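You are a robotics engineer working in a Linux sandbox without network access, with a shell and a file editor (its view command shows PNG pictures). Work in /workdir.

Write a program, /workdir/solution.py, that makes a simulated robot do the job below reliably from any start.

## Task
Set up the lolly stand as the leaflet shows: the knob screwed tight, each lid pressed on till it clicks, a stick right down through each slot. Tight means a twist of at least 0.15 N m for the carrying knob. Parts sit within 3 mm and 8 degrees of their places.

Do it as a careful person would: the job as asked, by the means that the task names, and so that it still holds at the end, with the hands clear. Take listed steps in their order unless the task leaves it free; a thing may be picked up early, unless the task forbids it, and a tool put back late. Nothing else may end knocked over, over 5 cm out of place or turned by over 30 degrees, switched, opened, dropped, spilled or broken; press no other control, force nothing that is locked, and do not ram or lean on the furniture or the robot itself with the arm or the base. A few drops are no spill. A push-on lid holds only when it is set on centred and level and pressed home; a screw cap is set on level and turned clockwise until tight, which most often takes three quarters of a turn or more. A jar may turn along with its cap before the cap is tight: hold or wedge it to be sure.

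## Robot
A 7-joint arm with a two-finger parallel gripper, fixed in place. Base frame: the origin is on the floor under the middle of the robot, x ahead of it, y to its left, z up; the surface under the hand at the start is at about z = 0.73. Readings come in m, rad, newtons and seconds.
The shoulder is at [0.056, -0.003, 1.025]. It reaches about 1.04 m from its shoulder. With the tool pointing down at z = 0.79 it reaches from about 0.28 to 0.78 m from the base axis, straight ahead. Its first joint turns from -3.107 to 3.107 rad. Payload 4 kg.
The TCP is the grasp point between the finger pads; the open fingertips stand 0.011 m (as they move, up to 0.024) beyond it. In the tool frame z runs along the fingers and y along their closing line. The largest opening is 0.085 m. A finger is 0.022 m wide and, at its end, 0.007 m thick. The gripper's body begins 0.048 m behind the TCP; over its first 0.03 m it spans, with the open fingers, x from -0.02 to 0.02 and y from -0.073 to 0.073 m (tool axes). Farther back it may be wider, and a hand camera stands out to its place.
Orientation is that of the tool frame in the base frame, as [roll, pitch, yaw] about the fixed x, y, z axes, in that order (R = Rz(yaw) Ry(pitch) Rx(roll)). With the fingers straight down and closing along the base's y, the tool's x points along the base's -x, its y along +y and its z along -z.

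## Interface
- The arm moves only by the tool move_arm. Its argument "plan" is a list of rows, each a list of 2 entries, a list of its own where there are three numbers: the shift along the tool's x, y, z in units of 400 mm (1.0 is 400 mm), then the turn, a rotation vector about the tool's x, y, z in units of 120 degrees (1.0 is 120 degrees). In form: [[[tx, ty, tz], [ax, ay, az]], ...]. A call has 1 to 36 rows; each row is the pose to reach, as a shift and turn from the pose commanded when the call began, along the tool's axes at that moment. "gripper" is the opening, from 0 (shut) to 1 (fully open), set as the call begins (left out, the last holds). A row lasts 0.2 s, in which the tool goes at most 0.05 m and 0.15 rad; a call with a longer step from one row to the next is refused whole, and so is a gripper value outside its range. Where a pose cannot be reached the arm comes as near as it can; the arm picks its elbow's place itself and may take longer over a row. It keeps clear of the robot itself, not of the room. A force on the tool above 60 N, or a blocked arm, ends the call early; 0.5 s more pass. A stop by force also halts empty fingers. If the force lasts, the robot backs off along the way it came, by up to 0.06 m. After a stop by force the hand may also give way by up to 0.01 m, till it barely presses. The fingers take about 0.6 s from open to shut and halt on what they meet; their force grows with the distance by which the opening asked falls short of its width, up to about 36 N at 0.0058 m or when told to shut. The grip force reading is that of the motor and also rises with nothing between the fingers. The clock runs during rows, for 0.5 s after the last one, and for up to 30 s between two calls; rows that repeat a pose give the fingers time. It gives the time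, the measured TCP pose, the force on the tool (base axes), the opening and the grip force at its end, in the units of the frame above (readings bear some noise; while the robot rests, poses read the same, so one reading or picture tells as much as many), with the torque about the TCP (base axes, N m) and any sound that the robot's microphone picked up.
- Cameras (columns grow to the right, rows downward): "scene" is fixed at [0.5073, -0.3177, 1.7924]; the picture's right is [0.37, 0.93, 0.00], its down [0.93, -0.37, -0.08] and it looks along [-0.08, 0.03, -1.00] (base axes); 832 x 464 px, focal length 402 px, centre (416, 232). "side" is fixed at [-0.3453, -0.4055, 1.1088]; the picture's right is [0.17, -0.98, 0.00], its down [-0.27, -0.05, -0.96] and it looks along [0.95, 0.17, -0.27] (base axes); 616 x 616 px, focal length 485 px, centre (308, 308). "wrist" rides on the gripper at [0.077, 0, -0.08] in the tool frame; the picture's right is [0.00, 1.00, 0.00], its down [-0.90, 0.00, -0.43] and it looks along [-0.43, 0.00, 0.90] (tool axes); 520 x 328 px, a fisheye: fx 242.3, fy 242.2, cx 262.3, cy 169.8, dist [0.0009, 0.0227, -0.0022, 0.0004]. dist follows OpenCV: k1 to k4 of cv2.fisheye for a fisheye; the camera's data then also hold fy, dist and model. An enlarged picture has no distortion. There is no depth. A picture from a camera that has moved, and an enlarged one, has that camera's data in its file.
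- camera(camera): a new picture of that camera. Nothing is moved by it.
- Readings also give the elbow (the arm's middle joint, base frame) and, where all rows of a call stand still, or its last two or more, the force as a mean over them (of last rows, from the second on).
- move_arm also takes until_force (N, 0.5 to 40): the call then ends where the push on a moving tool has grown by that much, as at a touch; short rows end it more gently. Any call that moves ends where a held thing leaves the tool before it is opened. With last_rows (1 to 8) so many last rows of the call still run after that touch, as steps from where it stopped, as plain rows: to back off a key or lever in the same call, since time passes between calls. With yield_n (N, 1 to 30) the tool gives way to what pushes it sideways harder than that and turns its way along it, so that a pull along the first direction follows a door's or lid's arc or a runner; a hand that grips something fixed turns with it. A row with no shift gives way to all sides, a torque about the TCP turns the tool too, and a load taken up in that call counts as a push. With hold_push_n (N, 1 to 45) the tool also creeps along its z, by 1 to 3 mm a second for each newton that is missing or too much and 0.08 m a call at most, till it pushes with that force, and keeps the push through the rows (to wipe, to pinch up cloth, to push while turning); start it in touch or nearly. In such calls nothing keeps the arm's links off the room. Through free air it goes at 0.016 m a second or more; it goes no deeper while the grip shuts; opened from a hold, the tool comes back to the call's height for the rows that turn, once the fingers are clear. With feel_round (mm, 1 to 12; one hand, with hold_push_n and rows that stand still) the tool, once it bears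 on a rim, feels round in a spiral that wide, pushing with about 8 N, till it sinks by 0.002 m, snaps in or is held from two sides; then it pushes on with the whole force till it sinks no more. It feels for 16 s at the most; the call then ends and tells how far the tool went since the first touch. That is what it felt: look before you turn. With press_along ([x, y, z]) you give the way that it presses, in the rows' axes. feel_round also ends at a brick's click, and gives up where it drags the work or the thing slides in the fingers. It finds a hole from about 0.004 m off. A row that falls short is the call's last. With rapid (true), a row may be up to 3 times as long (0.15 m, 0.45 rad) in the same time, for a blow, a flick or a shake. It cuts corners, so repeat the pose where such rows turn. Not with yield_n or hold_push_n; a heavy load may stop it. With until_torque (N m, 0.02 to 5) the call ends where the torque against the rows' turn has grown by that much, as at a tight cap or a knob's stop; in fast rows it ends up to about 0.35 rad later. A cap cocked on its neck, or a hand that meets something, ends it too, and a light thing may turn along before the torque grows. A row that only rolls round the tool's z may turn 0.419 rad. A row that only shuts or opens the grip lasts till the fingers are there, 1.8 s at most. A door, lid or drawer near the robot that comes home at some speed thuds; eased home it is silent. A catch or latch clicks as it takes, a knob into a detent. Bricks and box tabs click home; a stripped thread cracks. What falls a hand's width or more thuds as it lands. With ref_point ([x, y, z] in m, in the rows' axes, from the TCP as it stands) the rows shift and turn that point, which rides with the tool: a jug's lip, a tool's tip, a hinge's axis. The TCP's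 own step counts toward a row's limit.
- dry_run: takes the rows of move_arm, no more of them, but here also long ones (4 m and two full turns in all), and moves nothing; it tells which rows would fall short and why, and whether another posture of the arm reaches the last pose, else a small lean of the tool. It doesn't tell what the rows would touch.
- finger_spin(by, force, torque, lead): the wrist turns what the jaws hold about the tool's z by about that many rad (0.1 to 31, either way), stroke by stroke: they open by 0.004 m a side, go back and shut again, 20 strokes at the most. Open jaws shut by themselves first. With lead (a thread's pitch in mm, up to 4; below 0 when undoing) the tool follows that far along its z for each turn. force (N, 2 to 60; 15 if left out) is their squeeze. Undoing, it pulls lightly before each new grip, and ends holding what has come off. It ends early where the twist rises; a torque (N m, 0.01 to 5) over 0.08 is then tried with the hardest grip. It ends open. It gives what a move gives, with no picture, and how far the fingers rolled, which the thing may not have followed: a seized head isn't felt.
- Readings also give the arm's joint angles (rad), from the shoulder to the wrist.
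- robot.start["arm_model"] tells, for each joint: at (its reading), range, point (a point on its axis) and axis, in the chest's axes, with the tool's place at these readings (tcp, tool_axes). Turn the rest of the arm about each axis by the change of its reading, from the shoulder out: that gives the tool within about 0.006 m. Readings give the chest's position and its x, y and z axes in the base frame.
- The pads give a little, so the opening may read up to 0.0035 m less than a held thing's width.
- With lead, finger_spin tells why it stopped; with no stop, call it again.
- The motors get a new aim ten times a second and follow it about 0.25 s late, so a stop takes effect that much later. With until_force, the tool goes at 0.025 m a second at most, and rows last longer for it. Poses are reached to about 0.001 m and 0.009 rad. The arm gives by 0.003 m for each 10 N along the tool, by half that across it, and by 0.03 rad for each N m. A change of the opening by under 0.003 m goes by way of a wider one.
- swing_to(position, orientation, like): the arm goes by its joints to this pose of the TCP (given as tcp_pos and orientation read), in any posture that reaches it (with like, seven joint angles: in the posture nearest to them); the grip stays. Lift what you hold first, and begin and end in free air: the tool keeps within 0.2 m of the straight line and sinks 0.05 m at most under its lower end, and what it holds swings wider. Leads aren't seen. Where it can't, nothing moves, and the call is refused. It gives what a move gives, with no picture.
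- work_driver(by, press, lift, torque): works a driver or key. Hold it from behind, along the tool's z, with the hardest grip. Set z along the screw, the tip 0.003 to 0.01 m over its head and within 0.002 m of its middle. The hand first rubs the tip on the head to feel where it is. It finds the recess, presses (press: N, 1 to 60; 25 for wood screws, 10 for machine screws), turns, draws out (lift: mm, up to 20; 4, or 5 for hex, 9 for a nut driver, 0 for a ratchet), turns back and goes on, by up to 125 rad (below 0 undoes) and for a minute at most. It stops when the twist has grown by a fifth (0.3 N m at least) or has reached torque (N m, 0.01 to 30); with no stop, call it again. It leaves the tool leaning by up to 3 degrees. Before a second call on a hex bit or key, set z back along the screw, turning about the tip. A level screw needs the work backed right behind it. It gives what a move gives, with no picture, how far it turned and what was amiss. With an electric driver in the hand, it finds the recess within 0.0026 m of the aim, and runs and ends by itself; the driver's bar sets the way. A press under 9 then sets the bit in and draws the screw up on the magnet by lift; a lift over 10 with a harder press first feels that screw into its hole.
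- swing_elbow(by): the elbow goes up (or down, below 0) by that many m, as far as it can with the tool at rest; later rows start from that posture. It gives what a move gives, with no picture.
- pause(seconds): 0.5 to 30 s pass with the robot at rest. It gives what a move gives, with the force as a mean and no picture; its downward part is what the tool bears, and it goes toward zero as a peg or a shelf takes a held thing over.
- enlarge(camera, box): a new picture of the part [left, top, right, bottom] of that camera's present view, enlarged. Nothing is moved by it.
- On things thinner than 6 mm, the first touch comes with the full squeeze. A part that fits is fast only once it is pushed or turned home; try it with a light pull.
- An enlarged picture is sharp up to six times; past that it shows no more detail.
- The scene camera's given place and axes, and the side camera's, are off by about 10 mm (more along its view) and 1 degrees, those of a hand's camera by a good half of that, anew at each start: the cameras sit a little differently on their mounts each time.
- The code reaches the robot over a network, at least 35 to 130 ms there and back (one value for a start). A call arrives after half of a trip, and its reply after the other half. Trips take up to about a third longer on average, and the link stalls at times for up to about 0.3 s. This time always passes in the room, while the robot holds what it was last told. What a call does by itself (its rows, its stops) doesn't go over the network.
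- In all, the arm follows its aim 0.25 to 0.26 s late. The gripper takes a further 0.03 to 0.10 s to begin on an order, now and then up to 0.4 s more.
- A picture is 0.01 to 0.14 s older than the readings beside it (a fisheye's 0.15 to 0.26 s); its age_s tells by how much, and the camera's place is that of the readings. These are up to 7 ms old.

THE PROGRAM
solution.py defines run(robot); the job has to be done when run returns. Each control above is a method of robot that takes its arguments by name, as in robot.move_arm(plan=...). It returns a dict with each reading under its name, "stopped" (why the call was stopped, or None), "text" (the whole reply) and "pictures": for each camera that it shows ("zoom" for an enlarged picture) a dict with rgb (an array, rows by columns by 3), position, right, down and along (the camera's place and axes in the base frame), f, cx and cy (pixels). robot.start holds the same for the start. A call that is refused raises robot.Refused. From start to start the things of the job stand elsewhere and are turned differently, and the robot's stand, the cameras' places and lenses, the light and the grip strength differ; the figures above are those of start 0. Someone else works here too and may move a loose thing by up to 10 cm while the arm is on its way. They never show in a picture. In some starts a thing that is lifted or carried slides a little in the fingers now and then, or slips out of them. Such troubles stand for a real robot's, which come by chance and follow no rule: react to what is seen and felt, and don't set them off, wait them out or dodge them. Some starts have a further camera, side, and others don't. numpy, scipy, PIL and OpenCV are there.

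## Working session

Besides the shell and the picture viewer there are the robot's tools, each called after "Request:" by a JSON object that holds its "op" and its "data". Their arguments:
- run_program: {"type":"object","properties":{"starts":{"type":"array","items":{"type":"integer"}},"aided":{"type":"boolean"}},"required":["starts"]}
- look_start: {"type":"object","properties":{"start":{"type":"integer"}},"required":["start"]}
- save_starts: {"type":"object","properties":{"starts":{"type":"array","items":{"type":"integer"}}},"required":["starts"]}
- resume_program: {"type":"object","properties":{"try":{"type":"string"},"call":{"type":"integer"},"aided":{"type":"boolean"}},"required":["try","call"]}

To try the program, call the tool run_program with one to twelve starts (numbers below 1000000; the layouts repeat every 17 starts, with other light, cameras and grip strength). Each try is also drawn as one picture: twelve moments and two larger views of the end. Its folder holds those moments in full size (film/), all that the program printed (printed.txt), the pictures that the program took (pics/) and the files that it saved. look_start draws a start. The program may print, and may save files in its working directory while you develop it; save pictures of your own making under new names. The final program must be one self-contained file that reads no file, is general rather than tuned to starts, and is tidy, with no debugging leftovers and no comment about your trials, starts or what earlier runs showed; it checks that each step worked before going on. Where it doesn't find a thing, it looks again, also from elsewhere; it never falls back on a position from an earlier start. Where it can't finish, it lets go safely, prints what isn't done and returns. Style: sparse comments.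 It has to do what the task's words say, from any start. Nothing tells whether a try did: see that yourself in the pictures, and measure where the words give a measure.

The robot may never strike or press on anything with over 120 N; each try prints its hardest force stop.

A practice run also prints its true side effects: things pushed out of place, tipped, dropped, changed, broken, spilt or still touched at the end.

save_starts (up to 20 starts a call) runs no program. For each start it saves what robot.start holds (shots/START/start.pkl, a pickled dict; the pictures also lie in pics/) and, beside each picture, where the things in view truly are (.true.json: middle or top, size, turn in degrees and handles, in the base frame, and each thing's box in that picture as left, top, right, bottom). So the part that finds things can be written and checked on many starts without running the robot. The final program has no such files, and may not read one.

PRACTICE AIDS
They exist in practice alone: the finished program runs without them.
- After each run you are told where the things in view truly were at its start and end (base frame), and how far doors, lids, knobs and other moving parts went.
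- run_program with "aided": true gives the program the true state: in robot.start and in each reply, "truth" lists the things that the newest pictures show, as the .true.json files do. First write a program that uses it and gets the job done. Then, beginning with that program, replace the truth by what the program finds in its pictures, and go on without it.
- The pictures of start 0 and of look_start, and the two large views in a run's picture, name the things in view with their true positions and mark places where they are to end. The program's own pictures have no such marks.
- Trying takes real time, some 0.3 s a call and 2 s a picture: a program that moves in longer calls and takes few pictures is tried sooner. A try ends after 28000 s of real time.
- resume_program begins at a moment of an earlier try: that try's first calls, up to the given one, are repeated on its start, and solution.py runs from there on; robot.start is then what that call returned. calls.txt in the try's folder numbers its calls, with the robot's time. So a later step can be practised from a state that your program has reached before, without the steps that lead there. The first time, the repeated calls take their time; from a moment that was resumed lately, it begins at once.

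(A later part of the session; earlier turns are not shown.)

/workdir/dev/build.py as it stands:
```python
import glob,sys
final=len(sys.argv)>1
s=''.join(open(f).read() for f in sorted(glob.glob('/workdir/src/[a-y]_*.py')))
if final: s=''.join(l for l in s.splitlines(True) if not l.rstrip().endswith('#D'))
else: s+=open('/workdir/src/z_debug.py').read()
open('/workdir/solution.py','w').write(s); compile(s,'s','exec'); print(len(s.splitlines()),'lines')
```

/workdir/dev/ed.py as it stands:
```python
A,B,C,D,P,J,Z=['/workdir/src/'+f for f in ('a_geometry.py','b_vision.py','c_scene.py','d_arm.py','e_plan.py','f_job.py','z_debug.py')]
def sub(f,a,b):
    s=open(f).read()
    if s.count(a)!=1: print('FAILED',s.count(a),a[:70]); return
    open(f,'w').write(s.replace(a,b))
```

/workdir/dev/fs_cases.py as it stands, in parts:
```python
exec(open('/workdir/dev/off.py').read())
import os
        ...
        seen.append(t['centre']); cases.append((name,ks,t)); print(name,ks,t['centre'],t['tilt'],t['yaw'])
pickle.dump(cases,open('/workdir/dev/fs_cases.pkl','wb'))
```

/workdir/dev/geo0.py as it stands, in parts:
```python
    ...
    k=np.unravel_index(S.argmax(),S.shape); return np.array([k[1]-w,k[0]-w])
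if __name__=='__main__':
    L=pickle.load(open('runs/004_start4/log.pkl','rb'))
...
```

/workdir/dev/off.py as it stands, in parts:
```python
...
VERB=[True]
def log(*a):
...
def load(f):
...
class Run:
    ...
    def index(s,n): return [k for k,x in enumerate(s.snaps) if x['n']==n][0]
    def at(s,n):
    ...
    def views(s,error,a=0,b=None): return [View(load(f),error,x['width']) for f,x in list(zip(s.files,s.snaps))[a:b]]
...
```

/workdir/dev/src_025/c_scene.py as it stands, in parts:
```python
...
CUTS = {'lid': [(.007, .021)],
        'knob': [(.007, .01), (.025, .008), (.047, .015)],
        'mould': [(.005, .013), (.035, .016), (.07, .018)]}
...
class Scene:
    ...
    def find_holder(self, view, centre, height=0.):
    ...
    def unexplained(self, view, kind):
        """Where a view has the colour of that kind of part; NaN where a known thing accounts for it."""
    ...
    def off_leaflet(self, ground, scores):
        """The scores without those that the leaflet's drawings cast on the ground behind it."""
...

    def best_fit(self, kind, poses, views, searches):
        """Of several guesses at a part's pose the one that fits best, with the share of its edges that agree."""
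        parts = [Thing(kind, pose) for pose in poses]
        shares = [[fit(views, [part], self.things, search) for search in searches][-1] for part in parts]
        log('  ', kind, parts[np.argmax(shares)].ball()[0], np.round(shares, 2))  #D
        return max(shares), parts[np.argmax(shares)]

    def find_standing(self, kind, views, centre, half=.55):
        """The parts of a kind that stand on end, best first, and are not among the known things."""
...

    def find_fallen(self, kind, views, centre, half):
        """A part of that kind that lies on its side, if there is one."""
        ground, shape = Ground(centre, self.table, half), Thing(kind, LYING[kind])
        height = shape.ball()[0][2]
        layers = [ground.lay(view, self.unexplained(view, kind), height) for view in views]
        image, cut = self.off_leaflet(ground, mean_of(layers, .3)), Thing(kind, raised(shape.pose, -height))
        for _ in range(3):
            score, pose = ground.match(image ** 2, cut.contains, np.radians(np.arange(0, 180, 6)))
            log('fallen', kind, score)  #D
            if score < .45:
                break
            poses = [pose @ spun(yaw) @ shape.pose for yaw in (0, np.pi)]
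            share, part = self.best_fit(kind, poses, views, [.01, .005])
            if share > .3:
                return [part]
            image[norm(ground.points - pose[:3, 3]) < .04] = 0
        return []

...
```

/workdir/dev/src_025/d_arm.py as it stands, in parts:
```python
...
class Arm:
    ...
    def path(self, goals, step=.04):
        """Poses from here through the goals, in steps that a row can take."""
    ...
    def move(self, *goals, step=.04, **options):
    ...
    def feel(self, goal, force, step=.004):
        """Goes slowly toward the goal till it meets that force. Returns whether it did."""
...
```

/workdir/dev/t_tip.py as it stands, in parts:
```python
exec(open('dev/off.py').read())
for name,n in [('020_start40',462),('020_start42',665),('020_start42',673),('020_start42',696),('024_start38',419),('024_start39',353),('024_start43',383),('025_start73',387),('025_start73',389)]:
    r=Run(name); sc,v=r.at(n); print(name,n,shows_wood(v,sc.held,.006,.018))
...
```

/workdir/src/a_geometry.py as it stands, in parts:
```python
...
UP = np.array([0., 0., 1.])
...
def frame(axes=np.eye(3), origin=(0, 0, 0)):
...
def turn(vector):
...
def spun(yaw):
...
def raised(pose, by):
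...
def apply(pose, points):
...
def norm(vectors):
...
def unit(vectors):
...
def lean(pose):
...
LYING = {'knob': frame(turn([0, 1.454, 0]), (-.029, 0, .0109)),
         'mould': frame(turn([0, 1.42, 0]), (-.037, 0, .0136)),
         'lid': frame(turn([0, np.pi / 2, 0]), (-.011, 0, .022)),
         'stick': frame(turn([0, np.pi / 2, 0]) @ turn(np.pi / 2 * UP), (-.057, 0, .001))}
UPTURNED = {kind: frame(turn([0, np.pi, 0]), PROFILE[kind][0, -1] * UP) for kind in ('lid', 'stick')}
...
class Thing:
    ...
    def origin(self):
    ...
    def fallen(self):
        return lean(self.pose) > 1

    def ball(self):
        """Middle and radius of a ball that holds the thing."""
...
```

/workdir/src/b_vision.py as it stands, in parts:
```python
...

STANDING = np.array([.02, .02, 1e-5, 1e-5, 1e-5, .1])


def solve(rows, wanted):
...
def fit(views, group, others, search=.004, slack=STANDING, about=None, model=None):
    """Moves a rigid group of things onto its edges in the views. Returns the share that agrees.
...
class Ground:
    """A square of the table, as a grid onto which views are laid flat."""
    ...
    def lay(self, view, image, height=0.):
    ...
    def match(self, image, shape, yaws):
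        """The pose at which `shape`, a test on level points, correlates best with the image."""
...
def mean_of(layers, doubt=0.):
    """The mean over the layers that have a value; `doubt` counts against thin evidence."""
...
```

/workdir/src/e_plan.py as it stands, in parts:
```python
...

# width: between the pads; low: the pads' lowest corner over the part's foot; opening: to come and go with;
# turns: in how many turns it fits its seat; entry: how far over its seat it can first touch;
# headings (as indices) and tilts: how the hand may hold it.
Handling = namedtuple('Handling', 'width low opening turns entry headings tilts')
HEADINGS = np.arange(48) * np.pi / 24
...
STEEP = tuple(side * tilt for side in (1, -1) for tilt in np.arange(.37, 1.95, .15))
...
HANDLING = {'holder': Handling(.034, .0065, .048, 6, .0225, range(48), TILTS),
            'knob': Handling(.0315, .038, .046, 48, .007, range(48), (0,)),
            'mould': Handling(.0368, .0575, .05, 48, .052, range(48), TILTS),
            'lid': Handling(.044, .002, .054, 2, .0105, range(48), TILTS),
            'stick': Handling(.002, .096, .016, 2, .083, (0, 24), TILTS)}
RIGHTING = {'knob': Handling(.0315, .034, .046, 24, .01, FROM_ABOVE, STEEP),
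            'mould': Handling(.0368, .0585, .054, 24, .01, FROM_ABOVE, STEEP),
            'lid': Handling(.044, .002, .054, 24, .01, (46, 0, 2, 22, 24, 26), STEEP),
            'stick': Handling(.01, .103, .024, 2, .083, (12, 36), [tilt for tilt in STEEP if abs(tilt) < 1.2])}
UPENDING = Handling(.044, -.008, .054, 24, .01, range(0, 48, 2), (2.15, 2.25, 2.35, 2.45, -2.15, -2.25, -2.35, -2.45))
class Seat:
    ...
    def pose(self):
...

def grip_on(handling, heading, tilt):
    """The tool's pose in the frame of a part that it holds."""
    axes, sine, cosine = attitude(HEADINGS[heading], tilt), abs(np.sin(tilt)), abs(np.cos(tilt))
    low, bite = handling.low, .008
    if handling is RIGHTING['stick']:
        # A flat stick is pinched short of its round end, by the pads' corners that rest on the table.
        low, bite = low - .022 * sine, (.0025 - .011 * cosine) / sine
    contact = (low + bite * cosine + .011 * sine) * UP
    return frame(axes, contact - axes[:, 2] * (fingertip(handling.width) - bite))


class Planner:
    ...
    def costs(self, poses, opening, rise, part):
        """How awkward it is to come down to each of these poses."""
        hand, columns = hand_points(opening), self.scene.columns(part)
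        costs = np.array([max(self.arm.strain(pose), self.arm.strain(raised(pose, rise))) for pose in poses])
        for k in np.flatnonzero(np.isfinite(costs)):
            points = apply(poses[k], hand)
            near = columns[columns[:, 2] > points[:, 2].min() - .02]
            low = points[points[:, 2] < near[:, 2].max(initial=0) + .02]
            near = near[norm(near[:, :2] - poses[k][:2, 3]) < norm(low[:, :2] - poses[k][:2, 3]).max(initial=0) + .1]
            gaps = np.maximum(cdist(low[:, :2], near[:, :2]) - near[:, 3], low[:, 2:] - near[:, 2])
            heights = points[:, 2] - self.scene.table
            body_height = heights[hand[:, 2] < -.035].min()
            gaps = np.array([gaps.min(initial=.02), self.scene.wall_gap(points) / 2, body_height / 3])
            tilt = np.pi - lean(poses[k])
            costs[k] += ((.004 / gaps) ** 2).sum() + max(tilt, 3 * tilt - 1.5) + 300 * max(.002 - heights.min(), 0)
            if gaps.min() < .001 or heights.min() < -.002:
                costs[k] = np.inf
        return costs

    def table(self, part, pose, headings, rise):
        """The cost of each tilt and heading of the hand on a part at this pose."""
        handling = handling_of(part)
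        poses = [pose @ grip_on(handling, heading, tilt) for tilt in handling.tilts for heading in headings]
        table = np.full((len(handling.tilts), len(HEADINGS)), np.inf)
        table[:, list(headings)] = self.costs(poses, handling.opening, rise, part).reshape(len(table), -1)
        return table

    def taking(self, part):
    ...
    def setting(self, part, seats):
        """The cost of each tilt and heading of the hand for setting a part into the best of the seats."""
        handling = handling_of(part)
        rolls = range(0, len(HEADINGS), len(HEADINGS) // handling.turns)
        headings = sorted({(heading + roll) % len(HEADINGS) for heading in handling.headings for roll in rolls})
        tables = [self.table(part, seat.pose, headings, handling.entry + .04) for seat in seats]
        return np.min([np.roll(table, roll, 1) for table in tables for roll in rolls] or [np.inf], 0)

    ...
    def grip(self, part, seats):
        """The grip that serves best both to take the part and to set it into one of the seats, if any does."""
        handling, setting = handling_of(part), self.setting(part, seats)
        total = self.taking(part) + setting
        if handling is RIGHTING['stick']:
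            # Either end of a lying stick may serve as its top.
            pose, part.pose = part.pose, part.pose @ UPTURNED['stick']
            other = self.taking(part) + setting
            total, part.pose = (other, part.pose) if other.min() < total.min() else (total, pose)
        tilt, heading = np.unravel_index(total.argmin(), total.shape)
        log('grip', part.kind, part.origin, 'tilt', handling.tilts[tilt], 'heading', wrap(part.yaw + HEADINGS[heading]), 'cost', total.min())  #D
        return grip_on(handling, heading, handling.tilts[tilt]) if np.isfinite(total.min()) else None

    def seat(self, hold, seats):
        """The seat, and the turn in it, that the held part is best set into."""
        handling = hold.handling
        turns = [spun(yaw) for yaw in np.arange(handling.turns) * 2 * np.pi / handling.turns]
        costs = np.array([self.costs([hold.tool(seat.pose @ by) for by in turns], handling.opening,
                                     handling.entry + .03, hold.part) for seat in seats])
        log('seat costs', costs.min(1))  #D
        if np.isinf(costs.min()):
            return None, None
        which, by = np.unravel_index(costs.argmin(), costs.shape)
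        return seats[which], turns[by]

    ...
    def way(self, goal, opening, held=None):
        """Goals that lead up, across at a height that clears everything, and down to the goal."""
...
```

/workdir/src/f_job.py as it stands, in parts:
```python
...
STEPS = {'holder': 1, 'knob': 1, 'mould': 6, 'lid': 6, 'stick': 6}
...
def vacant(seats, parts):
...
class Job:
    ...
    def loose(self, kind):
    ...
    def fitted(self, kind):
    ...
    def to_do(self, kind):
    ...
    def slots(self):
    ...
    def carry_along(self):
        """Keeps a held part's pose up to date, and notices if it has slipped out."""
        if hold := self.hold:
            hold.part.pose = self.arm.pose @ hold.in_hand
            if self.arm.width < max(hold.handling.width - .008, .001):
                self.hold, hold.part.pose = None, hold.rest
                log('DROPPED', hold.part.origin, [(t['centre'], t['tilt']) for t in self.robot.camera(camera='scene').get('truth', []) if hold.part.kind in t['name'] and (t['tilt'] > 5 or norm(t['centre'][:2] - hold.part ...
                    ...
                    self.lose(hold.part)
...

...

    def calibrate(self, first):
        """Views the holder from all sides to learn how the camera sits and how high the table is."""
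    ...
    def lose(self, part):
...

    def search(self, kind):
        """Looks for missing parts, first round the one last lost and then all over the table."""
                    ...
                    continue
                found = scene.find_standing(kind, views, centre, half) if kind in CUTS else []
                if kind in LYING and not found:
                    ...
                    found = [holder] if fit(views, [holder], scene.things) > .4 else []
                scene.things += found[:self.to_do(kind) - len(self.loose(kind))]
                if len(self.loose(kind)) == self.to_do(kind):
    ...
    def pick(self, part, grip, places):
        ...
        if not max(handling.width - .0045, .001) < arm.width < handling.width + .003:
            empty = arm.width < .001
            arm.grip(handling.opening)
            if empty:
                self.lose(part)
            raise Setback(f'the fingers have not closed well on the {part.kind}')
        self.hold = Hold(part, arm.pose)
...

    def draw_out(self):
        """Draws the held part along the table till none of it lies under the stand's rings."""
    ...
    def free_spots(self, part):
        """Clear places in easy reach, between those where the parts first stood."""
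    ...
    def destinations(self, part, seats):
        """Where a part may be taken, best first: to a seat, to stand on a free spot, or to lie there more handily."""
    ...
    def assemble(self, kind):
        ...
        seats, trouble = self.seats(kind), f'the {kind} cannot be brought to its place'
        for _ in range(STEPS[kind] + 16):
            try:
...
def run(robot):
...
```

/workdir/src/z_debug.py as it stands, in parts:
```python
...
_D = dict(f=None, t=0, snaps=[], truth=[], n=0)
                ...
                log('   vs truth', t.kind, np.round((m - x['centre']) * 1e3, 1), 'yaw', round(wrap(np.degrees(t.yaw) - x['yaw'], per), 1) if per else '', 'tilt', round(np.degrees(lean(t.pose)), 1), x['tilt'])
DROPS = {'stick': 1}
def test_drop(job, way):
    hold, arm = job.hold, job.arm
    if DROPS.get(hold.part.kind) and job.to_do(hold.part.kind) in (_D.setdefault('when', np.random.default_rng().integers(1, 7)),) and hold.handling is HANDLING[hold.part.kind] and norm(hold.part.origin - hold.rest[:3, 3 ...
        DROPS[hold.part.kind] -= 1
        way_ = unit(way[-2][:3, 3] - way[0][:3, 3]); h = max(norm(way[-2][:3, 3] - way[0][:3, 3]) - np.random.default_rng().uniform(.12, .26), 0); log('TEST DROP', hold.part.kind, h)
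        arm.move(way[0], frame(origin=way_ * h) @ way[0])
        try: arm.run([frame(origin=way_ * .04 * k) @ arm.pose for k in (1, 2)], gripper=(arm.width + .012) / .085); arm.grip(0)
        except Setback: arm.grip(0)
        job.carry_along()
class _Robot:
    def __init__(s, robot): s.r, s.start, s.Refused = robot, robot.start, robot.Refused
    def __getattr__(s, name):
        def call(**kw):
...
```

```bash
cd /workdir && python - <<'E'
exec(open('dev/ed.py').read())
# perception
sub(B,"STANDING = np.array([.02, .02, 1e-5, 1e-5, 1e-5, .1])\n","STANDING = np.array([.02, .02, 1e-5, 1e-5, 1e-5, .1])\nANY_WAY = np.array([.02, .02, .01, .2, .2, .1])\n")
sub(C,"def best_fit(self, kind, poses, views, searches):","def best_fit(self, kind, poses, views, searches, slack=STANDING):")
sub(C,"shares = [[fit(views, [part], self.things, search) for search in searches][-1] for part in parts]","shares = [[fit(views, [part], self.things, search, slack) for search in searches][-1] for part in parts]")
s=open(C).read()
a=s.index("    def find_fallen"); b=s.index("    def calibrate(self")
s=s[:a]+'''    def lying_shapes(self, kind, views, centre, half, rises):
        """The likeliest places of a part that lies level at one of the rises over the table."""
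        ground, middle = Ground(centre, self.table, half), Thing(kind, LYING[kind]).ball()[0][2]
        cut, masks = Thing(kind, raised(LYING[kind], -middle)), [self.unexplained(view, kind) for view in views]
        layers = [[ground.lay(view, mask, middle + rise) for view, mask in zip(views, masks)] for rise in rises]
        images = np.array([self.off_leaflet(ground, mean_of(layer, .3)) ** 2 for layer in layers])
        for _ in range(3):
            matches = [ground.match(image, cut.contains, np.radians(np.arange(0, 180, 6))) for image in images]
            (score, pose), rise = max(zip(matches, rises), key=lambda pair: pair[0][0])
            log('fallen', kind, score, rise)  #D
            if score < .45:
                return
            yield raised(pose, rise)
            images[:, norm(ground.points - pose[:3, 3]) < .04] = 0

    def find_fallen(self, kind, views, centre, half):
        """A round part of that kind that lies on its side, if there is one."""
        for place in self.lying_shapes(kind, views, centre, half, [0]):
            poses = [place @ spun(yaw) @ LYING[kind] for yaw in (0, np.pi)]
            share, part = self.best_fit(kind, poses, views, [.01, .005])
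            if share > .3:
                return [part]
        return []

    def find_stick(self, views, centre, half):
        """A stick that lies on the table or on other things, or leans on them. Its flat side is taken to be up."""
        for place in self.lying_shapes('stick', views, centre, half, np.arange(0, .1, .018)):
            poses = [place @ frame(turn([0, slope, 0])) @ LYING['stick'] for slope in np.linspace(-.75, .75, 13)]
            on_edge = place @ LYING['stick'] @ spun(np.pi / 2)
            share, stick = self.best_fit('stick', [*poses, on_edge], views, [.01, .005], ANY_WAY)
            if share > .55:
                ends = apply(stick.pose, np.outer([0, .114], UP))
                ends[:, 2] = np.where(ends[:, 2] < self.table + .0035, self.table + .001, ends[:, 2] - .001)
                along = unit(ends[1] - ends[0])
                across = unit(np.cross(UP, along))
                return [Thing('stick', frame(np.c_[across, np.cross(along, across), along], ends[0]))]
        return []

'''+s[b:]
open(C,'w').write(s)
sub(A,"return lean(self.pose) > 1\n","return lean(self.pose) > .5\n")
# planning
sub(P,"# width: between the pads; low: the pads' lowest corner over the part's foot; opening: to come and go with;","# width: between the pads; lows: the pads' lowest corner over the part's foot; opening: to come and go with;")
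sub(P,"'width low opening","'width lows opening")
s=open(P).read()
import re
s=re.sub(r"Handling\((\.\d+), (-?\.\d+), ",r"Handling(\1, [\2], ",s)
open(P,'w').write(s)
sub(P,"Handling(.01, [.103], .024, 2, .083, (12, 36), [tilt for tilt in STEEP if abs(tilt) < 1.2])}","Handling(.01, [.103, .085, .067], .024, 2, .083, (12, 36), STEEP)}")
sub(P,"UPENDING = Handling(.044, [-.008], .054, 24, .01, range(0, 48, 2), (2.15, 2.25, 2.35, 2.45, -2.15, -2.25, -2.35, -2.45))","UPENDING = Handling(.044, [-.008], .054, 24, .01, range(0, 48, 2), np.outer((1, -1), (2.15, 2.25, 2.35, 2.45)).ravel())")
sub(P,'''def grip_on(handling, heading, tilt):''','''def styles(handling):
    return list(product(handling.lows, handling.tilts))


def grip_on(handling, heading, low, tilt):''')
sub(P,"    low, bite = handling.low, .008\n","    bite = .008\n")
sub(P,"if gaps.min() < .001 or heights.min() < -.002:","if gaps.min() < .001 or heights.min() < -.002 or (part.kind == 'stick' and tilt > 1.2):")
sub(P,'"""The cost of each tilt and heading of the hand on a part at this pose."""','"""The cost of each style and heading of grip on a part at this pose."""')
sub(P,'"""The cost of each tilt and heading of the hand for setting a part into the best of the seats."""','"""The cost of each style and heading of grip for setting a part into the best of the seats."""')
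sub(P,"grip_on(handling, heading, tilt) for tilt in handling.tilts for heading in headings]","grip_on(handling, heading, *style) for style in styles(handling) for heading in headings]")
sub(P,"np.full((len(handling.tilts), len(HEADINGS)), np.inf)","np.full((len(styles(handling)), len(HEADINGS)), np.inf)")
sub(P,"tilt, heading = np.unravel_index","style, heading = np.unravel_index")
sub(P,"'tilt', handling.tilts[tilt]","'style', np.round(styles(handling)[style], 3)")
sub(P,"return grip_on(handling, heading, handling.tilts[tilt]) if","return grip_on(handling, heading, *styles(handling)[style]) if")
# job
s=open(J).read()
a=s.index("                found = scene.find_standing(kind, views, centre, half) if kind in CUTS"); b=s.index("                scene.things += found[:self.to_do")
s=s[:a]+s[b:].replace("scene.things += found[:self.to_do(kind) - len(self.loose(kind))]","scene.things += self.find(kind, views, centre, half)[:self.to_do(kind) - len(self.loose(kind))]",1)
open(J,'w').write(s)
sub(J,'''    def search(self, kind):''','''    def find(self, kind, views, centre, half):
        """Parts of that kind that the views show, other than the known ones."""
        scene = self.scene
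        if kind == 'holder':
            holder = scene.find_holder(views[-1], centre)
            return [holder] if holder and fit(views, [holder], scene.things) > .4 else []
        if kind == 'stick':
            slotted = [stick for stick in vacant(self.slots(), self.loose(kind)) if fit(views, [stick], scene.things) > .4]
            return slotted or scene.find_stick(views, centre, half)
        return scene.find_standing(kind, views, centre, half) or scene.find_fallen(kind, views, centre, half)

    def search(self, kind):''')
sub(J,'''            empty = arm.width < .001
            arm.grip(handling.opening)
            if empty:
                self.lose(part)
''','''            empty, lying_stick = arm.width < .001, handling is RIGHTING['stick']
            if lying_stick and not empty:
                self.tip_over(part)
            arm.grip(handling.opening)
            if empty or lying_stick:
                self.lose(part)
''')
sub(J,'''    def draw_out(self):''','''    def tip_over(self, stick):
        """Tilts a pinched stick that rests on its narrow edge, so that it falls flat when it is let go."""
        tilted = [raised(stick.pose @ spun(roll) @ inv(stick.pose) @ self.arm.pose, .005) for roll in (.3, -.3)]
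        log('tip over', self.arm.width)  #D
        self.arm.feel(tilted[self.planner.costs(tilted, RIGHTING['stick'].opening, 0, stick).argmin()], 5)

    def draw_out(self):''')
sub(J,"range(STEPS[kind] + 16)","range(STEPS[kind] + 24)")
E
grep -n "lean(" src/*.py | grep -v '#D' | cut -c1-160
cat > dev/fs.py <<'E'
exec(open('/workdir/dev/off.py').read())
VERB[0]=False
class R:
    def __init__(s,start): s.start=pickle.load(open(f'/workdir/shots/{start%17}/start.pkl','rb'))
from multiprocessing import Pool
def one(c):
    name,ks,t=c
    r=Run(name); sc,_=r.at(ks[-1]); views=[r.at(k)[1] for k in ks]
    job=Job(R(int(name[9:]))); job.scene=job.planner.scene=sc; job.stand=sc.stand; job.rack=[x for x in sc.things if x.kind=='rack'][0]
    job.places=np.array([p[:3,3] for k,p in r.snaps[[i for i,x in enumerate(r.snaps) if any(k=='stick' for k,_ in x['things'])][0]]['things'] if k!='stick'])
    c=np.array(t['centre']); t0=time.time()
    known=job.loose('stick'); sc.things=[x for x in sc.things if x not in known]
    sl=[(fit(views,[s],sc.things),any(norm(s.origin-k.origin)<.012 for k in known)) for s in job.slots()]
    out=f"{name[1:3]} {name[9:]} z{(c[2]-.73)*1e3:.0f} p{abs(t['tilt']-90)} slots full>{min([a for a,b in sl if b],default=9):.2f} empty<{max([a for a,b in sl if not b],default=0):.2f}"
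    sc.things+=known
    f=job.find('stick',views,c+[.05,.05,0],.3); out+=f' t{time.time()-t0:.0f}'
    if not f: return out+' none'
    th=f[0]; sc.things.append(th); t0=time.time()
    out+=f" {np.round((th.ball()[0]-c)*1e3).astype(int)} p{abs(np.degrees(lean(th.pose))-90):.0f}"
    seats=vacant(job.seats('stick'),job.fitted('stick'))
    for k,places in enumerate(job.destinations(th,seats)):
        g=job.planner.grip(th,places)
        if g is not None:
            return out+f" dest{k} n{len(places)} z{g[2,3]*1e3:.0f} handtilt {np.pi-lean(th.pose@g):.2f} cost {job.planner.costs([th.pose@g],.024,.04,th)[0]:.1f} t{time.time()-t0:.0f}"
    return out+' NO GRIP'
cases=[c for c in pickle.load(open('/workdir/dev/fs_cases.pkl','rb')) if not(c[0]=='020_start42' and c[1][0]>450) and c[0][:3]>=sys.argv[1]]
with Pool(3) as p:
    for o in p.imap(one,cases): print(o)
E
nproc; time OMP_NUM_THREADS=1 OPENBLAS_NUM_THREADS=1 python dev/fs.py 020
```

```text
src/a_geometry.py:85:def lean(pose):
src/a_geometry.py:260:        return lean(self.pose) > .5
src/a_geometry.py:306:        return np.c_[apply(self.pose, nodes[:, :3]) + np.outer(nodes[:, 3] * np.sin(lean(self.pose)), UP), nodes[:, 3]]
src/e_plan.py:57:    return UPENDING if lean(part.pose) > 2.5 else (RIGHTING if part.fallen else HANDLING)[part.kind]
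src/e_plan.py:94:            tilt = np.pi - lean(poses[k])
src/z_debug.py:29:                log('   vs truth', t.kind, np.round((m - x['centre']) * 1e3, 1), 'yaw', round(wrap(np.degrees(t.yaw) - x['yaw'], per), 1) if p
2
20 37 z1 p0 slots full>0.13 empty<0.03 t11 [1 1 0] p0 NO GRIP
20 40 z1 p0 slots full>0.13 empty<0.10 t8 [-1  0  0] p0 dest0 n6 z118 handtilt 1.05 cost 4.1 t3
20 40 z1 p0 slots full>0.16 empty<0.08 t8 [0 0 0] p0 NO GRIP
20 42 z1 p0 slots full>0.08 empty<0.07 t9 [0 0 0] p0 NO GRIP
24 36 z21 p21 slots full>0.18 empty<0.12 t8 [-1 -1  0] p21 dest0 n3 z107 handtilt 0.97 cost 1.7 t1
24 38 z1 p0 slots full>0.18 empty<0.12 t8 [1 0 1] p0 dest1 n13 z92 handtilt 0.00 cost 2.8 t9
24 38 z1 p0 slots full>0.29 empty<0.04 t9 [0 0 1] p0 dest1 n13 z92 handtilt 0.00 cost 2.8 t8
24 38 z1 p0 slots full>0.29 empty<0.05 t8 [0 0 1] p0 dest0 n4 z107 handtilt 0.60 cost 4.8 t2
24 39 z1 p0 slots full>0.15 empty<0.05 t8 [-1  1  1] p0 dest0 n5 z111 handtilt 0.75 cost 1.9 t3
24 41 z28 p23 slots full>0.11 empty<0.05 t8 [0 0 1] p23 NO GRIP
24 43 z1 p0 slots full>0.07 empty<0.10 t9 [ 1  0 -1] p0 dest0 n5 z111 handtilt 0.75 cost 1.9 t2
24 43 z1 p0 slots full>0.16 empty<0.23 t8 [ 0  0 -1] p0 dest1 n16 z92 handtilt 0.00 cost 1.0 t7
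24 44 z5 p0 slots full>0.44 empty<0.13 t8 [5 0 2] p0 dest1 n12 z82 handtilt 0.30 cost 0.6 t7
24 45 z1 p0 slots full>0.24 empty<0.09 t9 [0 1 1] p0 dest1 n14 z74 handtilt 0.00 cost 2.7 t6
24 45 z1 p0 slots full>0.36 empty<0.07 t10 [0 1 1] p0 dest1 n14 z74 handtilt 0.00 cost 2.7 t7
24 45 z5 p0 slots full>0.30 empty<0.09 t10 [-1  2  3] p0 dest1 n14 z74 handtilt 0.00 cost 0.3 t7
25 73 z7 p6 slots full>0.10 empty<0.08 t8 [ -3 -21   9] p17 dest0 n6 z115 handtilt 0.61 cost 0.8 t3
26 34 z5 p4 slots full>9.00 empty<0.16 t10 [0 0 0] p3 NO GRIP
26 36 z21 p20 slots full>9.00 empty<0.13 t10 [-1  2 -1] p19 dest1 n11 z49 handtilt 0.04 cost 0.4 t6
26 37 z5 p0 slots full>0.12 empty<0.10 t2 none
26 38 z35 p0 slots full>0.26 empty<0.14 t10 [1 0 1] p1 dest0 n3 z115 handtilt 0.89 cost 1.3 t2
26 40 z1 p0 slots full>0.19 empty<0.07 t8 [0 0 1] p0 NO GRIP
26 41 z23 p23 slots full>0.11 empty<0.06 t8 [ 1 -1  1] p23 NO GRIP
26 43 z1 p0 slots full>0.15 empty<0.11 t8 [1 0 0] p0 dest1 n14 z60 handtilt 0.15 cost 1.7 t8
26 45 z1 p0 slots full>0.20 empty<0.09 t8 [0 1 1] p0 NO GRIP
real	2m9.323s
user	2m52.011s
sys	0m11.659s
```

```bash
cd /workdir && python - <<'E'
exec(open('dev/ed.py').read())
sub(J,'''            slotted = [stick for stick in vacant(self.slots(), self.loose(kind)) if fit(views, [stick], scene.things) > .4]
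            return slotted or scene.find_stick(views, centre, half)
''','''            return scene.find_stick(views, centre, half)
''')
sub(P,'''    return UPENDING if lean(part.pose) > 2.5 else (RIGHTING if part.fallen else HANDLING)[part.kind]''','''    if part.kind == 'lid' and lean(part.pose) > 2.5:
        return UPENDING
    return (RIGHTING if part.fallen else HANDLING)[part.kind]''')
E
cat > dev/fs2.py <<'E'
exec(open('/workdir/dev/off.py').read())
VERB[0]=False
class R:
    def __init__(s,start): s.start=pickle.load(open(f'/workdir/shots/{start%17}/start.pkl','rb'))
import os
cache='/workdir/dev/fs_found.pkl'; found=pickle.load(open(cache,'rb')) if os.path.exists(cache) else {}
def setup(c):
    name,ks,t=c
    r=Run(name); sc,_=r.at(ks[-1])
    job=Job(R(int(name[9:]))); job.scene=job.planner.scene=sc; job.stand=sc.stand; job.rack=[x for x in sc.things if x.kind=='rack'][0]
    job.places=np.array([p[:3,3] for k,p in r.snaps[[i for i,x in enumerate(r.snaps) if any(k=='stick' for k,_ in x['things'])][0]]['things'] if k!='stick'])
    if (name,ks[0]) not in found:
        f=job.find('stick',[r.at(k)[1] for k in ks],np.array(t['centre'])+[.05,.05,0],.3); found[name,ks[0]]=f[0].pose if f else None; pickle.dump(found,open(cache,'wb'))
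    if found[name,ks[0]] is None: return None,None
    sc.things=[x for x in sc.things if x not in job.loose('stick')]
    for seat in vacant(job.seats('stick'),job.fitted('stick'))[1:]:
        s=Thing('stick',seat.pose); sc.things.append(s); job.stand.append(s)
    th=Thing('stick',found[name,ks[0]]); sc.things.append(th)
    return job,th
cases=[c for c in pickle.load(open('/workdir/dev/fs_cases.pkl','rb')) if not(c[0]=='020_start42' and c[1][0]>450)]
if __name__=='__main__':
  for c in cases:
    job,th=setup(c)
    if not job: continue
    o=f"{c[0][1:3]} {c[0][9:]} {c[1][0]} rack {np.round(apply(inv(job.rack.pose)@th.pose,np.outer([0,.114],UP))[:,:2].ravel()*1e3).astype(int)} stand {np.round(norm(apply(th.pose,np.outer([0,.114],UP))[:,:2]-job.stand[0].origin[:2])*1e3).astype(int)}"
    for op in (.024,.018):
        RIGHTING['stick']=RIGHTING['stick']._replace(opening=op)
        o+=' | '+' '.join(f'{job.planner.taking(Thing("stick",p)).min():.1f}' for p in [th.pose] if not job.scene.things.remove(th) )
        job.scene.things.append(th)
        p0=th.pose; th.pose=p0@UPTURNED['stick']; o+=f' {job.planner.taking(th).min():.1f}'; th.pose=p0
    print(o)
E
python dev/fs2.py
```

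```text
20 37 393 rack [ 34  22  33 -92] stand [272 158] | inf inf | inf inf
20 40 449 rack [ 169  -84   60 -119] stand [126 122] | inf 4.0 | inf 3.1
20 40 493 rack [ -45  -57  -22 -169] stand [235 164] | inf inf | inf inf
20 42 440 rack [-68 -34 -41  77] stand [308 207] | 13.9 2.8 | 3.4 3.4
24 36 359 rack [  7 -16 112 -32] stand [221 174] | 0.1 0.1 | 0.1 0.1
24 38 343 rack [-56  18 -51 132] stand [208  99] | 2.8 8.1 | 3.3 3.3
24 38 358 rack [-61  18 -57 132] stand [208  97] | 2.8 2.8 | 3.3 3.3
24 38 404 rack [-73  19 -65 133] stand [205  93] | 2.7 2.8 | 2.8 2.3
24 39 338 rack [-96  95   5 149] stand [165 133] | 1.7 1.1 | 1.8 1.1
24 41 308 rack [  12  -61   10 -166] stand [179  79] | inf 0.3 | inf 0.4
24 43 349 rack [-90  71   6 133] stand [140  82] | inf 1.4 | inf 1.5
24 43 370 rack [-219   85 -105   88] stand [215 132] | 1.0 1.0 | 1.1 1.1
24 44 392 rack [-156  -29  -42  -27] stand [350 289] | 0.6 4.3 | 0.5 1.5
24 45 361 rack [ 30  38  80 -65] stand [200  87] | 2.7 7.7 | 3.3 3.3
24 45 466 rack [ 36  40  86 -62] stand [200  86] | 2.7 2.7 | 3.2 3.3
24 45 482 rack [ 45  43  96 -58] stand [198  85] | 0.3 0.3 | 0.3 0.3
25 73 349 rack [-87 110 -90 219] stand [152  45] | inf 0.2 | inf 0.2
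26 34 490 rack [  20 -110   23 -224] stand [159  45] | 1.2 0.9 | 1.3 1.0
26 36 402 rack [  -9  -85   45 -178] stand [174  76] | 0.4 0.5 | 0.4 0.5
26 38 358 rack [-67  14  43  46] stand [211 219] | inf 0.8 | inf 0.8
26 40 408 rack [ -46  -42  -25 -154] stand [252 179] | inf inf | inf inf
26 41 307 rack [  28  -73  -10 -171] stand [164  86] | inf 1.1 | inf 1.2
26 43 362 rack [-51   5 -96 110] stand [199 110] | 1.7 1.7 | 1.6 1.7
26 45 383 rack [ 31  32  54 -80] stand [194  94] | inf inf | inf inf
```

```bash
cd /workdir && cat > dev/fs3.py <<'E'
exec(open('/workdir/dev/fs2.py').read().split("if __name__")[0])
seen=set()
for c in cases:
    if c[0] in seen: continue
    job,th=setup(c)
    if not job: continue
    seen.add(c[0])
    seats=job.seats('stick'); st=job.fitted('stick'); job.scene.things=[t for t in job.scene.things if t not in st]; job.stand=[t for t in job.stand if t not in st]
    base=list(job.scene.things); o=[]
    for seat in seats:
        job.scene.things=base+[Thing('stick',s.pose) for s in seats if s is not seat]
        T=job.planner.setting(Thing('stick',LYING['stick']),[seat]); k=np.unravel_index(T.argmin(),T.shape)[0]
        o.append(f"{T.min():.1f}@{styles(RIGHTING['stick'])[k][1]:.2f}/{np.isfinite(T[:,12]).sum()}")
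    print(c[0],len(job.free_spots(th)),' '.join(o))
E
python dev/fs3.py
```

```text
020_start37 6 1.0@0.37/4 0.5@-0.37/14 0.6@0.37/14 0.6@0.37/14 1.0@0.37/4 0.7@0.37/14
020_start40 6 0.6@0.37/14 1.1@0.37/4 0.6@0.37/14 0.9@0.37/14 0.6@0.37/14 1.3@0.37/2
020_start42 6 0.6@-0.37/8 0.6@0.37/14 0.5@-0.37/14 0.6@-0.37/14 0.5@-0.37/8 0.6@-0.37/14
024_start36 6 0.5@-0.37/14 0.7@-0.37/6 0.6@-0.37/14 0.5@-0.37/12 0.6@-0.37/14 0.6@-0.37/14
024_start38 6 0.6@-0.37/14 0.6@-0.37/12 0.5@-0.37/10 0.8@-0.37/4 0.6@-0.37/10 0.5@-0.37/14
024_start39 6 0.5@-0.37/14 0.6@0.37/14 0.6@-0.37/14 1.2@0.37/4 0.6@-0.37/14 0.5@-0.37/8
024_start41 6 0.8@-0.37/6 inf@0.37/0 0.6@-0.37/14 0.6@-0.37/12 inf@0.37/0 inf@0.37/0
024_start43 6 0.6@-0.37/12 0.5@-0.37/14 1.1@0.37/4 0.6@-0.37/14 0.5@-0.37/6 0.6@0.37/14
024_start44 6 0.6@-0.37/10 1.1@0.37/4 0.5@-0.37/14 0.6@-0.37/6 0.6@-0.37/10 0.8@-0.37/12
024_start45 6 0.6@-0.37/14 0.6@-0.37/14 0.6@-0.37/14 0.5@-0.37/14 0.5@-0.37/12 0.6@-0.37/14
025_start73 6 0.5@-0.37/14 0.6@-0.37/14 0.6@-0.37/14 0.5@-0.37/10 0.6@-0.37/14 0.8@-0.37/4
026_start34 6 0.6@0.37/14 0.8@0.37/10 0.6@-0.37/14 1.4@0.37/2 1.1@0.37/2 1.6@-0.67/8
026_start36 6 0.6@-0.37/14 0.7@-0.37/8 0.6@-0.37/14 0.6@-0.37/14 0.7@-0.37/14 0.5@-0.37/12
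026_start38 6 0.5@-0.37/14 0.9@-0.37/4 0.6@-0.37/10 0.5@-0.37/10 0.6@-0.37/14 0.6@-0.37/12
026_start40 6 0.6@0.37/14 1.1@0.37/4 0.6@0.37/14 0.9@0.37/6 0.6@0.37/14 0.9@0.37/14
026_start41 6 0.6@-0.37/14 inf@0.37/0 inf@0.37/0 0.8@-0.37/6 0.6@-0.37/14 inf@0.37/0
026_start43 6 0.5@-0.37/8 0.6@-0.37/12 1.0@0.37/4 0.6@-0.37/14 0.5@-0.37/14 0.6@0.37/14
026_start45 6 0.6@-0.37/14 0.6@-0.37/14 0.6@-0.37/14 0.6@-0.37/14 0.5@-0.37/14 0.6@-0.37/14
```

```bash
cd /workdir && python - <<'E'
exec(open('dev/ed.py').read())
sub(P,"tilt > 1.2):","tilt > 1.25):")
sub(P,'''        log('seat costs', costs.min(1))  #D
''','''        if handling is HANDLING['stick']:
            # Far slots go first: a stick that has to be picked off the table may reach only the near ones.
            costs -= [[10 * norm(seat.pose[:3, 3] - self.arm.shoulder)] for seat in seats]
        log('seat costs', costs.min(1))  #D
''')
sub(P,"Handling(.01, [.103, .085, .067], .024,","Handling(.01, [.103, .085, .067], .02,")
s=open(Z).read()
a=s.index("def test_drop"); b=s.index("class _Robot")
s=s[:a]+'''def test_drop(job, way):
    hold, arm, rng = job.hold, job.arm, np.random.default_rng()
    kind = hold.part.kind
    when = _D.setdefault('when' + kind, list(rng.choice(np.arange(1, 7), DROPS.get(kind, 0), replace=False)))
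    if job.to_do(kind) in when and hold.handling is HANDLING[kind] and norm(hold.part.origin - hold.rest[:3, 3]) < .01:
        when.remove(job.to_do(kind))
        way_ = unit(way[-2][:3, 3] - way[0][:3, 3]); h = rng.uniform(0, max(norm(way[-2][:3, 3] - way[0][:3, 3]) - .08, 0)); log('TEST DROP', kind, h)
        arm.move(way[0], frame(origin=way_ * h) @ way[0])
        try: arm.run([frame(origin=way_ * .03 * k) @ arm.pose for k in (1, 2)], gripper=(arm.width + .012) / .085); arm.grip(0)
        except Setback: arm.grip(0)
        job.carry_along()
'''+s[b:]
s=s.replace("DROPS = {'stick': 1}","DROPS = {'stick': 2}")
open(Z,'w').write(s)
E
cat > dev/st.sh <<'E'
#!/bin/bash
# st.sh RUN : what happened to dropped sticks
for d in runs/$1*; do echo "== ${d#runs/} $(tail -1 $d/printed.txt)"; awk '/TEST DROP/{f=1} f' $d/debug.txt | grep -E 'DROPPED|^ *[0-9]+ +[0-9.]+ +stick \[|SETBACK|under|tip over|drag|Error|gripped 0.00[3-9]|gripped 0.01|wood 0.0[0-9]* 0\.' | grep -v 'slipped out' | python -c "
import sys,re
o=[]
for l in sys.stdin:
    l=re.sub(' +',' ',l.strip()); n,_,r=l.split(' ',2)
    if r.startswith('DROPPED'): r='DROP '+re.sub(r'^DROPPED \[[^]]*\] ','',r).replace(' ','')[:60]
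    elif r.startswith('stick ['):
        v=[float(x) for x in re.findall(r'-?\d+\.\d*',r)]; r='cand z%.3f %.2f'%(v[2],max(v[3:]))
    r=r.replace('SETBACK ','!').replace('the stick is not where it was','lost')
    o.append(n+' '+r[:70])
print('; '.join(o)[:${2:-700}])"; done
E
chmod +x dev/st.sh; python dev/build.py
```

```text
1796 lines
```

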